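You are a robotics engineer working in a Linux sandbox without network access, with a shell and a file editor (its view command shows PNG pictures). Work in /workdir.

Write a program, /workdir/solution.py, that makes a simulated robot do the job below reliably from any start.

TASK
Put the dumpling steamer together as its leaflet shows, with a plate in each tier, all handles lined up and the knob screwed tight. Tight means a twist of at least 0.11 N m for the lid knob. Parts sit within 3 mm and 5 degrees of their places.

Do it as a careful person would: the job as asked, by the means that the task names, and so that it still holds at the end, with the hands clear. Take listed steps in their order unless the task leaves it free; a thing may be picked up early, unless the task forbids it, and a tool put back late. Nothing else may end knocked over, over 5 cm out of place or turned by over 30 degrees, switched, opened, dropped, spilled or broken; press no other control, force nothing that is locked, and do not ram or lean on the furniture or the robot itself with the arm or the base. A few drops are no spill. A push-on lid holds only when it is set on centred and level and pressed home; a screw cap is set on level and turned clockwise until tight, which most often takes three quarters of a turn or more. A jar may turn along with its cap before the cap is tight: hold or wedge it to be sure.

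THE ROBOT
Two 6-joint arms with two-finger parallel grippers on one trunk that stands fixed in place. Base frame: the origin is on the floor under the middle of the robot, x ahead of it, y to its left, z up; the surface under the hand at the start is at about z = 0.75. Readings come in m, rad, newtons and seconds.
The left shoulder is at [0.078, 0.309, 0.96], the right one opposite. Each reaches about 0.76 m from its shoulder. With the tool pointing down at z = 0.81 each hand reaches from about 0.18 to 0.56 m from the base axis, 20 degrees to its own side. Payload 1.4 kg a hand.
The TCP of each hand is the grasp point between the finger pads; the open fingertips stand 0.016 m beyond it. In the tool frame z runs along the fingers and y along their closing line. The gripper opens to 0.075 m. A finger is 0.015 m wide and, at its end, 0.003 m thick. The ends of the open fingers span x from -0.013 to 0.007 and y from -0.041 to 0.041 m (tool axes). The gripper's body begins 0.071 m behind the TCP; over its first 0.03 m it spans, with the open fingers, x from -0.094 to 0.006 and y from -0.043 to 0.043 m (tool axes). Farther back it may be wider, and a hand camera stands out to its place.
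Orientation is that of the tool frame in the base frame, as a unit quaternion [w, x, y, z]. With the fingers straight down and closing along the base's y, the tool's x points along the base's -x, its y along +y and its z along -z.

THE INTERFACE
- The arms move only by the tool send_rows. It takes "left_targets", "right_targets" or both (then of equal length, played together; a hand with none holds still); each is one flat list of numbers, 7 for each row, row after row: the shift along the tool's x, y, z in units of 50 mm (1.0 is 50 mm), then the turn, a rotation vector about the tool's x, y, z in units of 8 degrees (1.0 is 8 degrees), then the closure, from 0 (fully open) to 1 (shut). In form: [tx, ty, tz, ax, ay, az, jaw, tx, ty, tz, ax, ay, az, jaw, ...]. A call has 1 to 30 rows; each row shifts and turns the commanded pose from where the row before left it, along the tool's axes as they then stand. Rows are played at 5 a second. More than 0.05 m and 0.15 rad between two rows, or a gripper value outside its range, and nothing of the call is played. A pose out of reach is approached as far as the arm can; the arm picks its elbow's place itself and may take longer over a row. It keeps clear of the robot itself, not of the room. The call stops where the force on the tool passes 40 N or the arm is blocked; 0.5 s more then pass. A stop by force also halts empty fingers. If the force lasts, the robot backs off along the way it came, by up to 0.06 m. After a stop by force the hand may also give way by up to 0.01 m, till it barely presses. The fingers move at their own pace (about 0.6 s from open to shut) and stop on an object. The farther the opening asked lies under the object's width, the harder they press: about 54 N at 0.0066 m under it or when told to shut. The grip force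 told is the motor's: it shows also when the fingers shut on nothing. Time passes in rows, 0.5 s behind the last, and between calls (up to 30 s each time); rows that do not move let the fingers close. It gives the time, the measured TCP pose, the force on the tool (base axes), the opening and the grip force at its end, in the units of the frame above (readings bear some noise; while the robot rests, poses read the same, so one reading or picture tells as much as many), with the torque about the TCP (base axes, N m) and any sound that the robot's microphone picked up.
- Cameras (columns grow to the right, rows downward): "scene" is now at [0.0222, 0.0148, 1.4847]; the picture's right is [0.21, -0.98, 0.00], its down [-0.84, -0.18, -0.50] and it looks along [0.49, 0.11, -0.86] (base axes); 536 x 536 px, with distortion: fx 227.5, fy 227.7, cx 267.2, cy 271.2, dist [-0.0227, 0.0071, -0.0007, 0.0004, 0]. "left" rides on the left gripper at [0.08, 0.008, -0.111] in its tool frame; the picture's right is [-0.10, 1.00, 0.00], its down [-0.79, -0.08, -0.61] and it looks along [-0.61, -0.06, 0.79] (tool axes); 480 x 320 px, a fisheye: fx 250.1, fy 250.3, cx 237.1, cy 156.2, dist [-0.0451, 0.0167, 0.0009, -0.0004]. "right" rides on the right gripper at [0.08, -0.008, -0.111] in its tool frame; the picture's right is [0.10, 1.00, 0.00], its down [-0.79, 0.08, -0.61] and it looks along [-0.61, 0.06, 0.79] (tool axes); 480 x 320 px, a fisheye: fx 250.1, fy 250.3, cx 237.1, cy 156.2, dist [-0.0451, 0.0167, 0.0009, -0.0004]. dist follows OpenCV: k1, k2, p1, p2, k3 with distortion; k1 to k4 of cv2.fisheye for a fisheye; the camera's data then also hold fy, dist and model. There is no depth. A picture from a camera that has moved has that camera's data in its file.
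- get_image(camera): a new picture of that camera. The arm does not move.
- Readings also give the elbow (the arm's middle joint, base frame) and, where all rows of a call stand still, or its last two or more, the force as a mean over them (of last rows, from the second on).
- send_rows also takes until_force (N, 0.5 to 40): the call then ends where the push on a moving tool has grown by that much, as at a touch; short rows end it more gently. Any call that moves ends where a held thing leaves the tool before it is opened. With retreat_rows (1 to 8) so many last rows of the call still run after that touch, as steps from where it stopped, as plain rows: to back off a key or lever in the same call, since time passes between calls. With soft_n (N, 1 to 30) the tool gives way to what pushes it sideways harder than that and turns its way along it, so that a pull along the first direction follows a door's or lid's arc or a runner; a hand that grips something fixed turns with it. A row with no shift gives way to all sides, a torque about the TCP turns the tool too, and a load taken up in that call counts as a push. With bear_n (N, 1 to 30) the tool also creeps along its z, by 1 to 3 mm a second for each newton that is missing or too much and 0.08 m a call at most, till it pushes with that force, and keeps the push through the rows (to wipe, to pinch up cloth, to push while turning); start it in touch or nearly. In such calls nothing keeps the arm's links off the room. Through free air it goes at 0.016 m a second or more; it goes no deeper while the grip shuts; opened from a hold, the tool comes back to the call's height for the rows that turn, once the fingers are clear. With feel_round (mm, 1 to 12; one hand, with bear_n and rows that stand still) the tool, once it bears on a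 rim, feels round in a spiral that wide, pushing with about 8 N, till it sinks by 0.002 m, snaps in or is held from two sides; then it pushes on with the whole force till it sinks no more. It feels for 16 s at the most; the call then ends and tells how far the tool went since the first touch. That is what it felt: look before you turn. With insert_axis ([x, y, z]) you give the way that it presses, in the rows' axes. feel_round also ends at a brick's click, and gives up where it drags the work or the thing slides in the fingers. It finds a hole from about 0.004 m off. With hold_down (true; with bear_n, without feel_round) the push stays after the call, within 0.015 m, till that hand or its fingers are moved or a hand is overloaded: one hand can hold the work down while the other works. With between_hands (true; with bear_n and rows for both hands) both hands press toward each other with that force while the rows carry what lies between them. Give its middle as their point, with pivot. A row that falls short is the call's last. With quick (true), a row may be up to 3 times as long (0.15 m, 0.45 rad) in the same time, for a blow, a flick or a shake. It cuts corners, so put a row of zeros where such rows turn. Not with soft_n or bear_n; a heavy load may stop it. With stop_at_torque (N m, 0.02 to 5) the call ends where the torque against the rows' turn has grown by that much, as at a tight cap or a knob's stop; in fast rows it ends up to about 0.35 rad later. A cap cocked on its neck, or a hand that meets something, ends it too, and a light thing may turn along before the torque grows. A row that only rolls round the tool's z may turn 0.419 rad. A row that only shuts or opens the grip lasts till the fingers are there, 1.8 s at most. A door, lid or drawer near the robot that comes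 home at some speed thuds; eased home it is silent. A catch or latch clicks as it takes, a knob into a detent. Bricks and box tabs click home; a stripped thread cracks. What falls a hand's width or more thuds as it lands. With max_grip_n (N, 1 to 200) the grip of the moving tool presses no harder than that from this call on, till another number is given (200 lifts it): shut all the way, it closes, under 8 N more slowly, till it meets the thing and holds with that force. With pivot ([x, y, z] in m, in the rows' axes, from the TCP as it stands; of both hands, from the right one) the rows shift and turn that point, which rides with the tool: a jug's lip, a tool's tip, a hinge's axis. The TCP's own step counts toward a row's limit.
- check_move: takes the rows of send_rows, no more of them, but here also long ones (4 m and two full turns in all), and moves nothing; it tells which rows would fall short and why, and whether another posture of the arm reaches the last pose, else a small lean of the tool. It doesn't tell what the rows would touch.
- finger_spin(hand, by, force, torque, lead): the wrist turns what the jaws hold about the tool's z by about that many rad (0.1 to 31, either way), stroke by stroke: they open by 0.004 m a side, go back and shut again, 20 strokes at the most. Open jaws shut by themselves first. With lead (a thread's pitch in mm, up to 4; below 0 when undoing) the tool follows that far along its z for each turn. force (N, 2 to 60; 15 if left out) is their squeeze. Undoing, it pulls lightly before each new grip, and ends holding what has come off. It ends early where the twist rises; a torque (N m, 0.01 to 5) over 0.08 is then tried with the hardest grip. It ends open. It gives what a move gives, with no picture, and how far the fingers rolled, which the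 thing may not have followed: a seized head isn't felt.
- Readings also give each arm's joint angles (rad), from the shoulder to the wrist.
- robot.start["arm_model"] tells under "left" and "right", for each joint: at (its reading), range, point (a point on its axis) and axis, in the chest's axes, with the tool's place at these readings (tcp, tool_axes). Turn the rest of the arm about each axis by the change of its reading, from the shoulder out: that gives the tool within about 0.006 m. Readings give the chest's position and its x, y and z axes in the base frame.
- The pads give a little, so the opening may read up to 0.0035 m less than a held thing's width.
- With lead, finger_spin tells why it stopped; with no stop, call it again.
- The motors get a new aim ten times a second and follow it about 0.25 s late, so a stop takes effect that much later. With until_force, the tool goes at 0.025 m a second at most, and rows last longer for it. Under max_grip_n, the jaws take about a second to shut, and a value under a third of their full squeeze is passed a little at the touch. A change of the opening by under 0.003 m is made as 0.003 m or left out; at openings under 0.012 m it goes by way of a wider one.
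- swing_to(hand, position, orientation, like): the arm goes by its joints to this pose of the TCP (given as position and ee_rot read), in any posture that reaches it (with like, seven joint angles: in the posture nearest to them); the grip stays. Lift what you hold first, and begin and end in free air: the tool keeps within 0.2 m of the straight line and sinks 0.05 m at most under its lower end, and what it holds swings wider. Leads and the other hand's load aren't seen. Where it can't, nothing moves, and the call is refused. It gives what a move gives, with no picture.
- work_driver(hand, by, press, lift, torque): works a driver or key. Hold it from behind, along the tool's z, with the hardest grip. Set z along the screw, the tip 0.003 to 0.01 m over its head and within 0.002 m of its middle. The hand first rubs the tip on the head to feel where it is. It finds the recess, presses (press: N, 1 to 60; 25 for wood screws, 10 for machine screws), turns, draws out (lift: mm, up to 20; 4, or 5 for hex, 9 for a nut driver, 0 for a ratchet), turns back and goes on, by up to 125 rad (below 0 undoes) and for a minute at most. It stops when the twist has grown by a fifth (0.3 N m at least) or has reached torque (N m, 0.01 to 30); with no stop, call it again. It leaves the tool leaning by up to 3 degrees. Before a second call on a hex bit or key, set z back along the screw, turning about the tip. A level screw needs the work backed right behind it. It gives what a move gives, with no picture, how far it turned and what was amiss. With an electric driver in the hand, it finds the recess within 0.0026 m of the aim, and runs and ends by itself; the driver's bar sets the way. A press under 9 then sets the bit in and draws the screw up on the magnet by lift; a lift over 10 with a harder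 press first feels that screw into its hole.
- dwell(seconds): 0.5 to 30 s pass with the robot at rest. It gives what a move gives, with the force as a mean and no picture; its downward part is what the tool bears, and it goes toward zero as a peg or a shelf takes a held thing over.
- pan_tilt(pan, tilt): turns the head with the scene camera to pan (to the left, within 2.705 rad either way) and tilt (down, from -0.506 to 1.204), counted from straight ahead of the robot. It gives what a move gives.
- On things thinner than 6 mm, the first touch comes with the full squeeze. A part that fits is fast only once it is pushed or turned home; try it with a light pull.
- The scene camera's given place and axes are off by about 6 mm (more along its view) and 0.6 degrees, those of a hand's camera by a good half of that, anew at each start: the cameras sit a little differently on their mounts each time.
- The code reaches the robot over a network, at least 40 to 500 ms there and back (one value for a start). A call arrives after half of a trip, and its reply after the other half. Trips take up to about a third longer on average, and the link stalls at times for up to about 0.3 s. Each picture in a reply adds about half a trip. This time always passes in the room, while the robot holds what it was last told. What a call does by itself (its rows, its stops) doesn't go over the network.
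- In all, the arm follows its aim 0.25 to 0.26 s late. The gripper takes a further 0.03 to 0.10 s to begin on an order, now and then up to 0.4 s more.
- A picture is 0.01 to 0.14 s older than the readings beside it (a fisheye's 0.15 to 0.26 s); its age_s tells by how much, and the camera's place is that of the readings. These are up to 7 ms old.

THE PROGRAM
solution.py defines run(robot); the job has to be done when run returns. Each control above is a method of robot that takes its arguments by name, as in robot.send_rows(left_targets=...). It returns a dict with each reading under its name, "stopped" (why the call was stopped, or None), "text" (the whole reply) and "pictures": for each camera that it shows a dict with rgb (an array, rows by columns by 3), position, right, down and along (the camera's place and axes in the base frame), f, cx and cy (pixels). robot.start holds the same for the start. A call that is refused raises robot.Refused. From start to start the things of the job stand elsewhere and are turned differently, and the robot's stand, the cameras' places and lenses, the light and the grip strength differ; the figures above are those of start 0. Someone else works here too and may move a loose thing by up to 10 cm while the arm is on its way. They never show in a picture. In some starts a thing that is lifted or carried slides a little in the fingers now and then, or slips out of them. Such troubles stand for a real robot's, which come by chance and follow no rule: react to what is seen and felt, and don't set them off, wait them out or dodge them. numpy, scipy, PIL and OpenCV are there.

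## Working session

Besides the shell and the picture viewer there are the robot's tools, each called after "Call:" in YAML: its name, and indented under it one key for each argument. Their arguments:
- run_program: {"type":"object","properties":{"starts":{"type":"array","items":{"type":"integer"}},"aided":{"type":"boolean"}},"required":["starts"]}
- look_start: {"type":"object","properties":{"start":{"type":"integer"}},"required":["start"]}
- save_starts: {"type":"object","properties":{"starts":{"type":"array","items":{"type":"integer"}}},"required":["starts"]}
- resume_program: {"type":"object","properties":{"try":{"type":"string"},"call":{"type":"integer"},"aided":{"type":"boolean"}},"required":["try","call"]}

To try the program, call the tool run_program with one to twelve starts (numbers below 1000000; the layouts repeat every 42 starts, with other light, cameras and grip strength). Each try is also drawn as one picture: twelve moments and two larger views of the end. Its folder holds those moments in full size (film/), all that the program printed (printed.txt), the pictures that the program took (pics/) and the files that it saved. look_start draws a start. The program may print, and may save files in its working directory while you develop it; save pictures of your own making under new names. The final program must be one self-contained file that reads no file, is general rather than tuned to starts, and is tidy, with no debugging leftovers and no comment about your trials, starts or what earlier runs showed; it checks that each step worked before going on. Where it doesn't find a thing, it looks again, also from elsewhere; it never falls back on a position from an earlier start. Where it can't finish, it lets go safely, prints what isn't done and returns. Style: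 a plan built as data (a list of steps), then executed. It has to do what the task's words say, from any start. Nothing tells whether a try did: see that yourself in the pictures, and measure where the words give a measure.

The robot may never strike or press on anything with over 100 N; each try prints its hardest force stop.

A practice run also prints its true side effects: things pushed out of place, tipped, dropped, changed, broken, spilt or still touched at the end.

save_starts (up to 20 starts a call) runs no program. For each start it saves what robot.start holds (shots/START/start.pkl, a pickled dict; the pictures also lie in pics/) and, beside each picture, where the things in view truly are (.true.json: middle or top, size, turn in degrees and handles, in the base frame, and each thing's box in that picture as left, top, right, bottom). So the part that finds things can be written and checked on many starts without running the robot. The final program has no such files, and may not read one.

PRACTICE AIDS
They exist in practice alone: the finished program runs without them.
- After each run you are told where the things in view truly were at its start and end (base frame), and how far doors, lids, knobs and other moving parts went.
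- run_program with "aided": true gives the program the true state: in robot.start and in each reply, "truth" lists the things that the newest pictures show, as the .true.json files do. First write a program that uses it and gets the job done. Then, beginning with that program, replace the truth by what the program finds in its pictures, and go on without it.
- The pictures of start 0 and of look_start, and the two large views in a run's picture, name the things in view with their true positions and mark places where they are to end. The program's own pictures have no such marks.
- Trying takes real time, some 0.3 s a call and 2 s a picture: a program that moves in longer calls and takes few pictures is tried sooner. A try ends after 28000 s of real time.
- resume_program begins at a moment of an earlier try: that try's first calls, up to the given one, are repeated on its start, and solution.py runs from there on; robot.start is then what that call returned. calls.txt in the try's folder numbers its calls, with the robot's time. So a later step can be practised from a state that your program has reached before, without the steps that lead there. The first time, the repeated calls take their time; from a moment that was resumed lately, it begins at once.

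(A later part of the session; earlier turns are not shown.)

```bash
cd /workdir && cat src/h_job.py src/g_plan.py
```

```text
# ---------------------------------------------------------------- the job

KIT = ['pot'] + ['tier', 'plate'] * 3 + ['lid', 'knob']
RISE = {('pot', 'tier'): 60 * MM, ('tier', 'tier'): 42 * MM, ('tier', 'plate'): 13 * MM,
        ('tier', 'lid'): 42 * MM, ('lid', 'knob'): 36 * MM}
PLAY = 1.75 * MM          # how far a tier or the lid can shift each way in the rim below it
THREAD = 4 * 2 * np.pi    # how far the knob turns on its stud
STRIDE = 10 * DEG         # between the grips along a stroke
TWIST = .25               # N m at which the knob is left; it counts as tight from 0.11
PARK = {'left': tool((.17, .55, 1.02), 60 * DEG, 10 * DEG), 'right': tool((.24, -.33, 1.), 0, 0)}
HEAD = dict(pan=.33, tilt=.95)
LEANS = ring(6 * DEG, 0, 6)


def all_round(T, count):
    return [T @ level((0, 0, 0), k * 2 * np.pi / count) for k in range(count)]


def turns_of(kind, T):
    """The frames that are as good as T for this kind of part."""
    return all_round(T, 2 if SHAPES[kind].handle_z else 24)


class Job:
    def __init__(self, robot):
        self.robot, readings = robot, dict(robot.start)
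        self.hands = {side: Hand(robot, side, readings) for side in SIGN}
        self.loose, self.stack = [], []
        self.head_bias = np.eye(4)
        self.scene = None
        self.on_table = []
        self.ghosts = []
        self.failed = []
        self.failures = 0
        self.screwed = 0.

    def others(self, *parts):
        return [part for part in self.stack + self.loose if part not in parts]

    def other_hand(self, hand):
        return self.hands['left' if hand.side == 'right' else 'right']

    @property
    def handled(self):
        """The parts of the stack that have handles, from the pot up."""
        return [part for part in self.stack if part.shape.handle_z]

    def on_stack(self, part):
        return any(apart(part.T, pot.T) < .06 for pot in self.stack[:1])

    def place_for(self, kind, stack=None):
        """The frame that the next part takes on the stack."""
        below = [part for part in stack or self.stack if part.kind != 'plate'][-1]
        return level(below.p + UP * RISE[below.kind, kind], yaw_of(self.stack[0].T))

    def stack_before(self, kind):
        """The stack as it will be when the last part of this kind is due."""
        stack = list(self.stack)
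        for next_kind in KIT[len(stack):len(KIT) - 1 - KIT[::-1].index(kind)]:
            stack.append(Part(next_kind, self.place_for(next_kind, stack)))
        return stack

    # ------------------------------------------------------------ moving and looking

    def free_way(self, hand, goal, balls=None):
        load = apply(inverse(hand.grip), hand.load.shape.surface) if hand.load else None

        def room_at(frames):
            return clearance(hand.side, frames, hand.width, self.others(hand.load), load, balls=balls)

        return route(hand.side, hand.T, goal, room_at, .03) or route(hand.side, hand.T, goal, room_at, .015)

    def travel(self, hand, goal):
        other = self.other_hand(hand)
        for _ in range(3):
            way = self.free_way(hand, goal, other.balls if span(other.T, PARK[other.side]) > .08 else None)
            if not way:
                raise Trouble(f'the {hand.side} hand has no free way')
            hand.move(way, step=.025 if hand.load else .035)
            distance, angle = gap(hand.T, goal)
            if distance < .02 and angle < 8 * DEG:
                return
        raise Trouble(f'the {hand.side} hand does not get there')

    def park(self, hand):
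        if gap(hand.T, PARK[hand.side])[0] > .03:
            self.travel(hand, PARK[hand.side])

    def stand_by(self, hand, goal):
        """Brings an empty hand to a place, with its fingers out of its camera's way."""
        if hand.opening != OPEN:
            hand.set_jaws(OPEN)
        if span(hand.T, goal) > .03:
            self.travel(hand, goal)

    def go_to_look(self, p, distance, parts=(), suits=lambda gaze: True):
        """Brings a hand's camera where it sees a point, or the parts there, from about this far and along a gaze that suits.

        Returns that hand, or None if there is no such place."""
        poses = list(itertools.product((1, 1.25, 1.6), (0, -.4, .4), np.arange(0, 360, 20) * DEG, np.arange(0, 46, 15) * DEG))
        frames = np.array([tool(p, yaw, tilt) @ frame(MOUNT['left'][:3, 3] * [-1, 0, -1] + far * distance * unit([.36, aside, -.93]))
                           for far, aside, yaw, tilt in poses])
        costs = np.array([2 * far + abs(aside) for far, aside, _, _ in poses])
        options = [(cost, hand, T) for side, hand in self.hands.items()
                   for cost, T in zip(costs + strain(side, frames) - joint_room(side, frames), frames) if np.isfinite(cost)]
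        for _, hand, T in sorted(options, key=lambda option: option[0]):
            eye = (T @ hand.mount)[:3, 3]
            if (suits(unit(p - eye)) and clearance(hand.side, T[None], OPEN, self.others())[0] > .025
                    and (np.linspace(eye, p, 30) > TRUNK)[:, [0, 2]].any(1).all()
                    and not hidden(p + ring(.02, 0, 6), eye, self.others(*parts)).any() and self.free_way(hand, T)):
                self.park(self.other_hand(hand))
                self.stand_by(hand, T)
                return hand
        return None

    def look(self, hand, parts, sigma=FIXED, reach=5 * DEG, leans=()):
        """Finds parts with a hand's camera and corrects what is believed of them and of the hand."""
        view, before, other = hand.view(), [part.T for part in parts], self.other_hand(hand)
        if apart(other.T, parts[0].T) < .12:
            view.blank_all(other.T, (*finger_pieces(other.width), BODY), 4)
        around = [part for part in self.others(hand.load, *parts) if apart(part.T, view.T) < .35]
        score = locate(view, parts, sigma, around, reach, leans)
        strayed = np.linalg.norm(apply(view.T, view.pivot) - hand.T[:3, 3])
        if score < FOUND[parts[-1].kind] or strayed > .025 + .01 * self.failures:
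            for part, T in zip(parts, before):
                part.T = T
            raise Trouble(f'the {hand.side} camera does not find the {parts[-1].kind} where it is expected')
        hand.trust(view)
        return view

    def is_hidden(self, parts):
        """Whether other parts hide most of these from the head."""
        due, in_all = (support(self.scene, parts, around)[..., 1].sum() for around in (self.others(*parts), ()))
        return due < .5 * in_all

    def still_there(self, parts, sigma):
        """Whether the head sees these parts about where they are believed; it follows them if they have shifted."""
        seen = [Part(part.kind, part.T) for part in parts]
        if self.is_hidden(parts):
            return True
        if settle(self.scene, seen, sigma, self.others(*parts)) < .33:
            return False
        distance, angle = gap(seen[0].T, parts[0].T)
        if distance > 6 * MM or angle > 6 * DEG:
            for part, found in zip(parts, seen):
                part.T = found.T
        return True

    def find_stack(self):
        """Looks for the whole stack anew, by its top."""
        top = self.handled[-1]
        fits = []
        for T in proposals(self.scene, top.kind, top.p[2], 9):
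            T = min(turns_of(top.kind, T), key=lambda T: gap(T, top.T)[1])
            parts = [Part(part.kind, T @ inverse(top.T) @ part.T) for part in self.stack]
            if apart(T, top.T) < .16:
                fits.append((settle(self.scene, parts, spread_of(8, 0, 0, 8)), parts))
        score, parts = max(fits, key=lambda fit: fit[0], default=(0, []))
        if score > .33:
            self.stack = parts

    def forget(self, part):
        """Drops a part that is not where the head has seen it; the head is not believed there again."""
        self.loose.remove(part)
        self.ghosts.append(part)

    def is_ghost(self, part):
        return any(ghost.kind == part.kind and np.linalg.norm(ghost.middle - part.middle) < .02 for ghost in self.ghosts)

    def options(self, kind, known):
        """(quality, part) for where the head sees a missing part; the one whose turn it is may have landed on the stack."""
        fits = fresh(self.scene, kind, known)
        if self.stack and kind == KIT[len(self.stack)]:
            fits += [fit for fit in candidates(self.scene, kind, known, self.place_for(kind)[2, 3] + 4 * MM) if self.on_stack(fit[1])]
        return sorted((fit for fit in fits if not self.is_ghost(fit[1])), key=lambda fit: -fit[0])

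    def survey(self):
        """With the arms out of the way, finds from the head all parts that are not yet on the stack."""
        for hand in self.hands.values():
            self.park(hand)
        self.scene = View(self.robot.get_image(camera='scene')['pictures']['scene'])
        self.scene.T = self.scene.T @ self.head_bias
        for *middle, radius in np.vstack([hand.balls for hand in self.hands.values()]):
            self.scene.blank(middle + rounded_box(0, 1, 1) / MM * max(radius, .01), 2)
        Room.wall = wall_in(self.scene)
        if self.stack and not self.still_there(self.stack, spread_of(5, 0, 0, 4)):
            self.find_stack()
        kept = [part for part in self.loose if part.kind != 'knob' and self.still_there([part], spread_of(5, 2, 2, 5))]
        known = self.stack + kept
        missing = list((Counter(KIT[:-1]) - Counter(part.kind for part in known)).elements())
        found = kept + best_set({kind: self.options(kind, known) for kind in set(missing)}, missing)
        self.on_table += [apply(part.T, ring(.06, 0, 8))[:, :2] for part in found if part not in kept]
        knobs = [part for part in self.loose if part.kind == 'knob']
        self.loose = found + self.find_knob(self.stack + found, knobs)

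    def find_knob(self, around, known):
        if len(self.stack) == len(KIT):
            return []
        places = [knob for knob in knob_places(self.scene, around) if not self.is_ghost(knob)]
        for knob in known:
            places = [place for place in places if apart(place.T, knob.T) < .13]
            if (not places or any(np.linalg.norm(place.middle - knob.middle) < .03 for place in places)
                    or hidden(knob.middle + ring(.025, -.01, 6), self.scene.T[:3, 3], around).any()):
                return known
        return places[:1]

    def search(self, kind):
        """Looks for a part with the hands' cameras: first behind the stack, then all over the table."""
        self.ghosts = []
        spots = [np.array([x, y, TABLE]) for y in (.1, -.22, .45) for x in (.55, .3)]
        for pot in self.stack[:1]:
            spots = [pot.p + .16 * heading(angle) for angle in np.array([0, -50, 50]) * DEG] + spots
        for hand in filter(None, (self.go_to_look(spot, .3) for spot in spots)):
            view, known = hand.view(), self.others()
            if kind == 'knob':
                fits = [max(knob_poses(view, knob, known), key=lambda fit: fit[0]) for knob in knob_places(view, known)[:3]]
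                fits = [(score, Part(kind, T)) for score, T in fits]
            else:
                fits = fresh(view, kind, known)
            score, part = max(fits, key=lambda fit: fit[0], default=(0, None))
            if score > SURE[kind]:
                self.loose.append(part)
                self.on_table.append(part.p[None, :2])
                return



# ---------------------------------------------------------------- choosing grips

SEAT = {'tier': 10 * MM, 'lid': 10 * MM, 'plate': 39 * MM, 'knob': 8 * MM}    # how deep each part sinks into its place
LEAN = {'tier': 6 * DEG, 'lid': 6 * DEG, 'plate': 9 * DEG, 'knob': 0}         # how it leans while it is brought in
DIP = {'tier': 5 * MM, 'lid': 5 * MM, 'plate': 8 * MM}                        # how deep its low edge goes in first
WIDTH = {'tier': 3 * MM, 'lid': 5 * MM, 'plate': 14.5 * MM, 'knob': 31 * MM}  # between the fingers
OPENING = {'tier': 22 * MM, 'lid': 26 * MM, 'plate': 40 * MM, 'knob': 54 * MM}
SQUEEZE = {'tier': 200, 'lid': 200, 'plate': 200, 'knob': 25}
TIP_HEIGHT = {'tier': 31 * MM, 'lid': 34 * MM, 'plate': 8 * MM, 'knob': 11.5 * MM}
FINGERTIPS = np.array([(-4, 0, 16.5), (6, 0, 16.5)]) * MM


def middle_grip(kind, yaw, tilt):
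    """A tool frame in the part's frame, with the pads at its axis."""
    T = tool((0, 0, 0), yaw, tilt)
    pad = apply(T, np.array([-1.5, 0, 9]) * MM)
    return frame((-pad[0], -pad[1], TIP_HEIGHT[kind] - apply(T, FINGERTIPS)[:, 2].min()), T[:3, :3])


@lru_cache
def grips(kind):
    """Tool frames in the part's frame, and a cost for each. A tier is held by its wall, the others by their middle."""
    frames, costs = [], []
    for yaw, tilt in itertools.product(np.arange(0, 360, 10) * DEG, np.arange(0, 46, 5) * DEG):
        for side in (1, -1) if kind == 'tier' else (0,):
            frames.append(shifted(middle_grip(kind, yaw, tilt), side * 70.5 * MM * heading(yaw + np.pi / 2)))
            costs.append(((tilt - 15 * DEG) / (25 * DEG)) ** 2)
    return np.array(frames), np.array(costs)


def tipping_grips(lean, by):
    """Tool frames in the frame of a knob that leans this far, from which the wrist can tip it back by an angle."""
    pad = np.array([-1.5, 0, 9]) * MM
    held = UP * (3.5 if lean == ON_HEAD else 18) * MM
    tilts = np.arange(-38 * DEG, 51 * DEG - by, 5 * DEG)
    tools = [tool((0, 0, 0), yaw, tilt + more) for tilt in tilts for yaw, more in ((0, 0), (np.pi, by))]
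    frames = [frame(held, rot([0, -lean, 0])) @ T @ frame(-pad) for T in tools]
    return np.array(frames), np.repeat(((tilts + by / 2 - 6 * DEG) / (15 * DEG)) ** 2, 2)


def right_side(part):
    """The heading from a part's axis to the handle that lies on the robot's right."""
    return wrap(yaw_of(part.T) + np.pi / 2, np.pi) - np.pi / 2


def twist_of(part, other):
    """The angle from another part's handles to this one's."""
    return wrap(yaw_of(part.T) - yaw_of(other.T), np.pi)


def handle_grip(part, back=0.):
    """The tool frame that takes a part's right handle by its ends, or that lies `back` behind that."""
    out = right_side(part)
    T = tool((0, 0, 0), out + np.pi, 70 * DEG)
    tips = part.p + heading(out) * 80 * MM + UP * (part.shape.handle_z - 7 * MM)
    return shifted(T, tips - apply(T, FINGERTIPS[1] + UP * back))


def back_off(T, height):
    """A tool frame raised by `height`, and drawn back half as far as its fingers lean."""
    return shifted(T, height * (UP - .5 * T[..., :3, 2] * [1, 1, 0]))


def strain(side, frames):
    """A cost for tool frames that grows toward the end of the arm's reach."""
    room = joint_room(side, frames)
    return np.where(room < .07, np.inf, (np.maximum(.35 - room, 0) / .18) ** 2)


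def low_side(kind, grip):
    """The level direction, in the part's frame, of the edge that enters first: at the fingers or toward the wrist."""
    return unit((grip[..., :3, 3] if kind == 'tier' else grip[..., :3, 0] - grip[..., :3, 2]) * [1, 1, 0])


def leaning(kind, grip, share=1.):
    """The part's frame, tipped about its entering edge, in its level frame."""
    low = low_side(kind, grip)
    R = rot(np.cross(UP, low) * LEAN[kind] * share)
    T = np.tile(np.eye(4), R.shape[:-2] + (1, 1))
    T[..., :3, :3], T[..., :3, 3] = R, .068 * (low - (R @ low[..., None])[..., 0])
    return T


@dataclass
class Transfer:
    side: str
    part: Part
    grip: np.ndarray
    goal: np.ndarray
    final: bool
    cost: float


def pick_frames(T, grip):
    at = T @ grip
    return np.stack([at, back_off(at, .012), back_off(at, .025), back_off(at, .055), shifted(at, UP * .03)], -3)


def place_frames(kind, T, grip, final):
    at = T @ grip
    entry = shifted(T @ leaning(kind, grip) @ grip, UP * (SEAT[kind] + .015)) if final else shifted(at, UP * .03)
    return np.stack([at, back_off(at, .012), back_off(at, .025), back_off(at, .05), entry], -3)


def has_room(side, kind, T, frames, others, margin):
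    """Whether the open hand fits at these frames, beside the part at T and the others."""
    part = Part(kind, T)
    floor = min(TABLE + BOARD, part.bottom) + min(4 * MM - margin, 0)
    return (clearance(side, frames, OPENING[kind], others, floor=floor).min() > margin
            and clearance(side, frames, OPENING[kind], [part], floor=0).min() > (5 * MM if kind == 'tier' else 0))


def transfer(part, goals, final, others, failed=(), choice=None, sides=SIGN):
    """The easiest way to carry a part to one of these frames with one grip, in a list that is empty if there is none.

    Grips like those that have failed cost more."""
    frames, costs = choice or grips(part.kind)
    goals, found = np.array(goals), []
    for side in sides:
        cost = costs + strain(side, pick_frames(part.T, frames)).max(-1)
        for T in failed:
            cost = cost + [1.5 * (span(T, part.T @ grip) < .05) for grip in frames]
        index = np.flatnonzero(np.isfinite(cost))
        if len(index):
            at_goal = place_frames(part.kind, goals[:, None], frames[index], final)
            total = cost[index] + strain(side, at_goal).max(-1)
            total += .1 * np.linalg.norm(at_goal[..., 0, :3, 1] - (part.T @ frames[index])[:, :3, 1], axis=-1)
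            found += [(total[g, i], side, index[i], g) for g, i in np.argwhere(np.isfinite(total))]
    fits = {}
    for cost, side, i, g in sorted(found)[:1500]:
        if (side, i) not in fits:
            fits[side, i] = has_room(side, part.kind, part.T, pick_frames(part.T, frames[i]), others, 5 * MM)
        at_goal = place_frames(part.kind, goals[g], frames[i], final)[:4]
        if fits[side, i] and has_room(side, part.kind, goals[g], at_goal, others, (5 if final else 15) * MM):
            return [Transfer(side, part, frames[i], goals[g], final, cost)]
    return []
```

```bash
cd /workdir && cat src/i_carry.py src/j_stack.py src/l_knob.py
```

```text
    # ------------------------------------------------------------ picking up and setting down

    def pick(self, way):
        hand, part, grip = self.hands[way.side], way.part, way.grip
        kind = part.kind
        sigma = spread_of(3, 3, 1 if kind == 'knob' else 3, 5)
        self.failed.append(part.T @ grip)
        self.park(self.other_hand(hand))
        hand.set_jaws(OPENING[kind])
        self.travel(hand, back_off(part.T @ grip, .055))
        try:
            self.look(hand, [part], sigma, 10 * DEG, () if kind == 'knob' else LEANS)
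        except Trouble:
            self.forget(part)
            raise
        if not has_room(hand.side, kind, part.T, pick_frames(part.T, grip), self.others(part), 2 * MM):
            raise Trouble(f'there is no room to take the {kind}')
        hand.reach(back_off(part.T @ grip, .025), 3 * MM)
        self.look(hand, [part], sigma)
        hand.reach(back_off(part.T @ grip, .025), 2 * MM)
        hand.move([back_off(part.T @ grip, .012), part.T @ grip], **SLOW, until_force=20)
        for _ in range(3):
            self.look(hand, [part], sigma)
            if miss(hand.T, part.T @ grip) < 1.7 * MM:
                break
            hand.reach(part.T @ grip, 1.2 * MM)
        hand.take(part, SQUEEZE[kind])
        hand.move([shifted(hand.T, UP * .035)], step=.01)
        hand.view()
        self.failed.pop()
        return hand

    def release(self, hand):
        hand.let_go(OPENING[hand.load.kind])
        hand.move([back_off(hand.T, .012), back_off(hand.T, .04)], step=.008)

    def set_down(self, hand, goal):
        """Sets the load on the table or on a board; which of them it is shows at the touch."""
        part = hand.load
        self.failed.append(goal @ hand.grip)
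        self.travel(hand, shifted(goal @ hand.grip, UP * .03))
        hand.view()
        hand.reach(shifted(goal @ hand.grip, UP * .016), 2 * MM)
        for height in np.arange(6, -13, -3) * MM:
            hand.move([shifted(goal @ hand.grip, UP * height)], step=2.5 * MM, until_force=20, onward=True)
            if (hand.read - hand.aim)[2, 3] > 5 * MM:
                break
        hand.move([shifted(hand.true(hand.aim), (hand.read - hand.aim)[2, 3] * .7 * UP)], **SLOW, onward=True)
        part.T = shifted(goal, (part.p - goal[:3, 3]) * [1, 1, 0])
        self.release(hand)
        self.failed.pop()

    def free_places(self, part, stack):
        """(cost, frame) for spots where a part has room. Edges under it, a long way and this stack's shadow cost."""
        others, radius = self.others(part), part.shape.radius
        shade = cv2.GaussianBlur(np.log(from_above(self.scene, self.scene.grey, TABLE) + 20), (0, 0), 1.5)
        size = 2 * int((radius + .008 + .02 * (part.kind == 'knob')) / CELL) + 1
        rough = cv2.dilate(np.hypot(*np.gradient(shade)), cv2.getStructuringElement(cv2.MORPH_ELLIPSE, (size, size)))
        border = cv2.convexHull(np.float32(np.vstack(self.on_table)))
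        spots = np.dstack([GRID, np.full(rough.shape, TABLE + BOARD / 2)])[::4, ::4].reshape(-1, 3)
        cost = (np.clip(rough[::4, ::4].ravel() / .02 - 1, 0, 1.5) * (4 if part.kind == 'knob' else 1)
                + 2 * np.linalg.norm(spots - stack[0].p, axis=1) + 2 * hidden(spots, self.scene.T[:3, 3], stack)
                + sum(np.linalg.norm((spots - T[:3, 3])[:, :2], axis=1) < .08 for T in self.failed))
        cost[[cv2.pointPolygonTest(border, tuple(p[:2]), True) < min(.03, radius) for p in spots]] = np.inf
        for other in others:
            footprint = apply(inverse(other.T), spots) * [1, 1, 0] + UP * (other.shape.handle_z or 1 * MM)
            room = other.shape.distance(footprint) - radius
            cost[room < .02 + .02 * bool(part.shape.handle_z)] = np.inf
            cost += (part.kind == 'knob') * np.maximum(.12 - room, 0) * (25 if other is stack[0] else 5)
        places = []
        while np.isfinite(cost.min()):
            best = cost.argmin()
            places.append((cost[best], level(spots[best])))
            cost[np.linalg.norm(spots - spots[best], axis=1) < .05] = np.inf
        return places

    def to_stack(self, part, stack, sides=SIGN):
        """The easiest way to carry a part onto this stack with one grip."""
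        others = stack + [other for other in self.loose if other is not part]
        return transfer(part, turns_of(part.kind, self.place_for(part.kind, stack)), True, others, self.failed, sides=sides)

    def relays(self, part, stack):
        """(cost, way) for carrying a part to spots from which another grip can take it onto this stack."""
        return [(way.cost + then.cost + cost + 1.5, way) for cost, spot in self.free_places(part, stack)[:20]
                for way in transfer(part, all_round(spot, 12), False, self.others(part), self.failed)
                for then in part.if_at(way.goal, self.to_stack, stack)]

    def plan_transfer(self, parts):
        """The best next move that brings one of these parts to the stack. A part that would be hard to get later goes first."""
        def can_start(way):
            return self.free_way(self.hands[way.side], back_off(way.part.T @ way.grip, .055))

        kind = parts[0].kind
        if kind == 'knob' and tilt_of(parts[0].T) > ON_SIDE / 2:
            ways = self.rightings(parts[0], self.stack)
        else:
            ways = [(way.cost, way) for part in parts for side in SIGN
                    for way in self.to_stack(part, self.stack, [side]) if can_start(way)]
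            if min([cost for cost, _ in ways], default=np.inf) > 3.5:
                ways += [way for part in parts for way in self.relays(part, self.stack)]
        later = {part: min([way.cost for way in self.to_stack(part, self.stack_before(kind))] + [4]) for part in parts}
        for _, way in sorted(ways, key=lambda way: way[0] - .9 * later[way[1].part]):
            if can_start(way):
                return way
        raise Trouble(f'no {kind} is within reach')

    def find(self, kind):
        """The loose parts of a kind; one that has landed on the stack comes before all others."""
        for look in [self.survey] * 3 + [lambda: self.search(kind)]:
            look()
            parts = [part for part in self.loose if part.kind == kind]
            if parts and (kind != 'knob' or self.study_knob(parts[0])):
                return [part for part in parts if self.on_stack(part)] or parts
        raise Trouble(f'no {kind} is found')

    def fetch(self, parts):
        """Picks up one of these parts with a grip that suits its place. Returns the hand and that place."""
        for _ in range(6):
            way = self.plan_transfer(parts)
            hand = self.pick(way)
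            if way.final:
                return hand, way.goal
            self.set_down(hand, way.goal)
            parts = self.find(way.part.kind)
        raise Trouble(f'the {way.part.kind} cannot be brought to the stack')
    # ------------------------------------------------------------ stacking

    def centre(self, hand, play):
        """Centres what the hand holds, and the parts under it, over the pot; `play` is how far it can shift each way.

        It feels for the ends of that play, which give a little. Each shorter swing then leaves one more part in the middle."""
        middle, axes = hand.T[:3, 3], np.eye(3)[:2]
        for axis in [*axes] * 2:
            aim, ends = hand.true(hand.aim), []
            for sign in (1, -1):
                hand.move([shifted(aim, axis * (axis @ (middle - aim[:3, 3]) + sign * (1.7 * play + 5 * MM)))], step=3 * MM, onward=True)
                ends.append(hand.T[:3, 3])
            middle = middle + 1.6 * axis * (axis @ (np.mean(ends, 0) - middle))
            for k, far in enumerate(np.arange(play - PLAY, -PLAY / 2, -PLAY)):
                hand.creep(middle + (-1) ** k * (1.2 * far + 1 * MM) * axis)
            hand.creep(middle)
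        for part in self.stack:
            part.T = shifted(part.T, (self.stack[0].p - part.p) * [1, 1, 0])

    def fit_in(self, hand, goal):
        """Dips the load's low edge into the rim, draws it against the wall, and lets the rest of it follow."""
        kind = hand.load.kind
        seat, dip, back = SEAT[kind], DIP[kind], 6 * MM

        def at(lean, back, up):
            low = goal[:3, :3] @ low_side(kind, hand.grip)
            return shifted(goal @ leaning(kind, hand.grip, lean), up * UP - back * low) @ hand.grip

        self.travel(hand, at(1, back, seat + .035))
        self.look(hand, self.stack, reach=9 * DEG)
        for _ in range(4):
            hand.reach(at(1, back, seat + .008), 1.2 * MM)
            self.look(hand, self.stack)
            if miss(hand.T, at(1, back, seat + .008)) < 1.8 * MM and gap(hand.T, at(1, back, 0))[1] < 2 * DEG:
                break
        inside, gently = max(seat - dip - 6 * MM, 0), dict(step=2.5 * MM, turn=1 * DEG, until_force=30)
        hand.move([at(1, back, seat - dip)], **gently)
        hand.reach(at(1, back, seat - dip), 2 * MM, 1)
        hand.move([at(1, -5 * MM, seat - dip), at(0, -4 * MM, inside)], onward=True, **gently)
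        if inside:
            if hand.load.p[2] > goal[2, 3] + inside + 6 * MM:
                return False
            hand.move([at(0, -1 * MM, inside * .7), at(0, 0, 6 * MM)], onward=True, **gently)
            if hand.load.p[2] > goal[2, 3] + 14 * MM:
                return False
            self.centre(hand, PLAY * len(self.handled) + .5 * MM)
            hand.move([shifted(hand.true(hand.aim), UP * (goal[2, 3] - hand.load.p[2]))], onward=True, **gently)
            return True
        hand.move([at(0, -1 * MM, -2 * MM), at(0, 0, -5 * MM)], onward=True, **gently)
        sunk = hand.load.p[2] < goal[2, 3] + 4 * MM
        hand.move([at(0, 0, -2 * MM)], onward=True, **gently)
        return sunk

    def accept(self, part, hand=None):
        """Looks whether a part sits in its place or rides aslant on the rim. If it sits, it counts to the stack."""
        hands = self.surround() if part.kind != 'plate' else [hand or self.go_to_look(part.middle, .22, self.stack + [part])]
        if not all(hands):
            return False
        views = [self.look(hand, self.stack + [part], reach=9 * DEG) for hand in hands]
        cameras, place, fits = [view.T for view in views], level(self.place_for(part.kind)[:3, 3], yaw_of(part.T)), []
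        for T in [place, part.T] + [shifted(turned(place, lean, place[:3, 3]), UP * 5 * MM) for lean in ring(8 * DEG, 0, 6)]:
            for body, start in zip([part, *views], [T, *cameras]):
                body.T = start
            refine(views, [(self.stack, FIXED), ([part], spread_of(3, 3, 3, 4))], (4, 3, 2, 1.5, 1, 1))
            found = sum(support(view, self.stack + [part]) for view in views)
            fits.append((quality(found.sum(0)) + .03 * (T is place), quality(found[-1]), part.T))
        _, seen, part.T = max(fits, key=lambda fit: fit[0])
        if seen < .2 or self.misfit(part) > (1.8 if part.kind == 'plate' else 1):
            return False
        part.T = level(place[:3, 3], yaw_of(part.T))
        self.loose.remove(part)
        self.stack.append(part)
        return True

    def misfit(self, part):
        """How far a part lies from its place on the stack; above 1 it is more than play and the cameras' errors explain."""
        T = inverse(self.place_for(part.kind)) @ part.T
        return max(np.linalg.norm(T[:3, 3]) / (7 * MM), tilt_of(T) / (4.5 * DEG))

    def add(self, kind):
        parts = self.find(kind)
        if self.on_stack(parts[0]) and self.accept(parts[0]):
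            return
        hand, goal = self.fetch(parts)
        part = hand.load
        for _ in range(3):
            if self.fit_in(hand, goal):
                break
            hand.move([shifted(hand.true(hand.aim), UP * (SEAT[kind] + .025))], step=.008, onward=True)
        else:
            raise Trouble(f'the {kind} does not go into its place')
        self.release(hand)
        if not self.accept(part, hand):
            raise Trouble(f'the {kind} does not sit in its place')
    # ------------------------------------------------------------ the knob

    def study_knob(self, knob):
        """Looks aslant at the loose knob, in doubt from several sides, to tell how it rests. Returns whether it is there."""
        def suits(gaze):
            before_table = (knob.middle + .04 * gaze)[0] > min(.2, knob.middle[0] - .01)
            return before_table and -.87 < gaze[2] < -.45 and all(gaze @ other < .85 for other in gazes)

        gazes, scores, frames = [], [], []
        while len(gazes) < 3 and (hand := self.go_to_look(knob.middle, .19, [knob], suits)):
            gazes.append(unit(knob.middle - (hand.T @ hand.mount)[:3, 3]))
            for kept, found in zip((scores, frames), zip(*knob_poses(hand.view(), knob, self.others(knob)))):
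                kept.append(found)
            totals = np.maximum(scores, 0).sum(0)
            best = totals.argmax()
            rival = max(total for total, T in zip(totals, frames[0]) if T[:3, 2] @ frames[0][best][:3, 2] < .75)
            if totals[best] > rival + .22 or (len(gazes) > 1 and totals[best] < FOUND['knob']):
                break
        if not gazes or np.max(scores, 0)[best] < FOUND['knob'] + .05:
            self.forget(knob)
            return False
        knob.T = frames[np.argmax(scores, 0)[best]][best]
        return True

    def tippings(self, knob, stack, lean, after, places):
        """(cost, way) for changing the knob's lean and setting it down; the cost includes the moves that must follow."""
        frames, costs = tipping_grips(lean, lean - after)
        ways = []
        for cost, spot in places:
            goals = np.array([resting('knob', spot[:3, 3], yaw, [0, after, 0]) for yaw in np.arange(0, 360, 30) * DEG])
            for turn in all_round(np.eye(4), 18 if lean == ON_HEAD else 1):
                for way in transfer(knob, goals @ inverse(turn), False, self.others(knob), self.failed, (turn @ frames, costs)):
                    ways.append((way.cost + cost + 1.5, way, spot))
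        totals = []
        for cost, way, spot in sorted(ways, key=lambda way: way[0])[:30]:
            lies = after >= ON_SIDE
            T = resting('knob', spot[:3, 3], np.arctan2(way.goal[1, 2], way.goal[0, 2]), [0, lies * ON_SIDE, 0])
            then = ([cost for cost, _ in knob.if_at(T, self.tippings, stack, ON_SIDE, 0, [(0, spot)])] if lies
                    else [way.cost for way in knob.if_at(T, self.to_stack, stack)])
            totals.append((cost + min(then, default=8), way))
        return totals

    def rightings(self, knob, stack):
        """(cost, way) for the next move of a knob that is not upright: from its head onto its side, from there up or aside."""
        lean = min((ON_SIDE, ON_RIM, ON_HEAD), key=lambda lean: abs(lean - tilt_of(knob.T)))
        afters = [max(lean - 83 * DEG, 0)] + [lean] * (lean < ON_HEAD)
        places = self.free_places(knob, stack)[:10]
        return [way for after in afters for way in self.tippings(knob, stack, lean, after, places)]

    def lay_out_knob(self):
        """Finds the knob. It is moved aside now if the finished stack would be in the way of the hands."""
        finished = self.stack_before('knob')
        for _ in range(4 if self.failures < 3 else 0):
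            knob, = self.find('knob')
            upright = tilt_of(knob.T) < ON_SIDE / 2
            nearer = [Part(part.kind, shifted(part.T, .02 * unit((knob.p - part.p) * [1, 1, 0]))) for part in finished]
            if apart(knob.T, finished[0].T) > .22 or (upright and any(way.cost < 2.5 for way in self.to_stack(knob, nearer))):
                return
            ways = self.relays(knob, finished) if upright else self.rightings(knob, finished)
            if not ways:
                return
            way = min(ways, key=lambda way: way[0])[1]
            self.set_down(self.pick(way), way.goal)

    def mount_knob(self):
        """Sets the knob on the lid's stud, so that it sinks to the start of the thread."""
        hand, goal = self.fetch(self.find('knob'))
        knob, lid, seat = hand.load, self.stack[-1], SEAT['knob']

        def at(up, aside=(0, 0, 0)):
            return level(lid.p + UP * (RISE['lid', 'knob'] + up) + aside, yaw_of(goal)) @ hand.grip

        self.travel(hand, at(seat + .03))
        view = self.look(hand, self.stack, reach=9 * DEG)
        along = unit((lid.p - view.T[:3, 3]) * [1, 1, 0])
        for away, across in np.array([(0, 0), (1.5, 0), (-1.5, 0), (0, 1.5), (0, -1.5), (3, 0), (-3, 0)]) * MM:
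            aside = away * along + across * np.cross(UP, along)
            for _ in range(5):
                hand.reach(at(seat + 5 * MM, aside), .8 * MM, 2)
                self.look(hand, [lid])
                if apart(hand.T, at(0, aside)) < .8 * MM:
                    break
            hand.move([at(-4 * MM, aside)], step=1.5 * MM, until_force=25)
            self.look(hand, [lid])
            if knob.p[2] - lid.p[2] < RISE['lid', 'knob'] + 3 * MM:
                break
            hand.move([at(seat + 4 * MM, aside)], **SLOW, onward=True)
        else:
            raise Trouble('the knob does not go onto the stud')
        hand.set_jaws(hand.width + 5 * MM)
        self.release(hand)
        if self.read_knob(hand, knob) > RISE['lid', 'knob'] + seat / 2:
            raise Trouble('the knob has not sunk onto the stud')
        self.loose.remove(knob)
        self.stack.append(knob)

    def plan_stroke(self):
        """Grips on the knob, one after another, along the longest clockwise turn that the left arm has room for."""
        knob, balls, options = self.stack[-1], self.hands['right'].balls, []
        for tilt in np.array([10, 15, 20, 25, 30]) * DEG:
            grips = np.array([middle_grip('knob', yaw, tilt) for yaw in np.arange(90 * DEG, -151 * DEG, -STRIDE)])
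            frames = shifted(grips, knob.p)
            cost = strain('left', frames) + np.where(clearance('left', frames, OPEN, [], balls=balls) < .025, np.inf, 0)
            for count in range(5, 14):
                for k in range(len(grips) - count + 1):
                    reach = np.ptp(joints('left', frames[k:k + count])[:, :5], axis=0).sum()
                    options.append((cost[k:k + count].max() + reach / 2 - count / 3, grips[k:k + count]))
        cost, grips = min(options, key=lambda option: option[0])
        if not np.isfinite(cost):
            raise Trouble('the left arm has no room to turn the knob')
        return grips

    def read_knob(self, hand, knob, reach=5 * DEG):
        """Looks at lid and knob. Returns how high the knob stands on the lid."""
        lid = self.handled[-1]
        knob.T = level([*lid.p[:2], knob.p[2]])
        view = self.look(hand, [lid, knob], reach=reach)
        refine([view], [([lid], FIXED), ([knob], spread_of(0, 3, 0, 0))], (2, 1.5, 1, 1))
        if quality(support(view, [knob])[0]) < FOUND['knob']:
            raise Trouble('the knob is not on the lid')
        hand.trust(view)
        return knob.p[2] - lid.p[2]

    def stroke(self, hand, frames, slowly):
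        """Grips the knob and turns it along these frames. Returns the angle, and whether the twist has ended it."""
        hand.reach(frames[0], 1 * MM, 2)
        hand.set_jaws(0, SQUEEZE['knob'])
        if abs(hand.width - WIDTH['knob']) > 3 * MM:
            raise Trouble('the left hand has missed the knob')
        start = hand.read
        try:
            hand.move(shifted(frames[1:], UP * -2 * MM), turn=(2.1 if slowly else 5.1) * DEG, onward=True,
                      stop_at_torque=TWIST * (1 + self.failures / 5))
        except Trouble:
            if 'torque' not in hand.readings['stopped']:
                raise
        angle, stopped = gap(start, hand.read)[1], bool(hand.readings['stopped'])
        hand.set_jaws(OPENING['knob'])
        return angle, stopped

    def approach_knob(self, grips):
        """Brings the open left hand down round the knob on the lid, and turns it to the middle one of these grips."""
        hand, knob = self.hands['left'], self.stack[-1]
        hand.set_jaws(OPENING['knob'])
        self.travel(hand, back_off(shifted(grips[-1], knob.p), .045))
        self.read_knob(hand, knob, 9 * DEG)
        hand.reach(back_off(shifted(grips[-1], knob.p), .025), 2 * MM)
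        for part_way in (grips[-1:], grips[len(grips) // 2:][::-1]):
            self.read_knob(hand, knob)
            hand.move(shifted(part_way, knob.p), step=4 * MM, until_force=20)
        self.read_knob(hand, knob)
        return hand

    def screw_knob(self):
        """The right hand holds the lid by its handle, and the left one turns the knob till the twist stops it twice."""
        self.inspect()
        self.hold(self.handled[-2])
        grips = self.plan_stroke()
        hand, knob = self.approach_knob(grips), self.stack[-1]
        at, was_stopped = len(grips) // 2, False
        for _ in range(int(2 * THREAD / (STRIDE * (len(grips) - 1))) + 4):
            hand.move(shifted(grips[at::-1], knob.p))
            height = self.read_knob(hand, knob)
            slowly = was_stopped or self.screwed + STRIDE * len(grips) > .95 * THREAD
            angle, stopped = self.stroke(hand, shifted(grips, knob.p), slowly)
            self.screwed += angle
            if stopped and was_stopped and angle < 5 * DEG:
                break
            at, was_stopped = min(int(angle / STRIDE), len(grips) - 1), stopped
        else:
            raise Trouble('the knob does not get tight')
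        if self.screwed < .9 * THREAD and height > RISE['lid', 'knob'] - 3.5 * MM:
            raise Trouble('the knob jams before it is down')
        hand.move([back_off(hand.T, .012), back_off(hand.T, .05)], step=.008)
        self.unhold()
```

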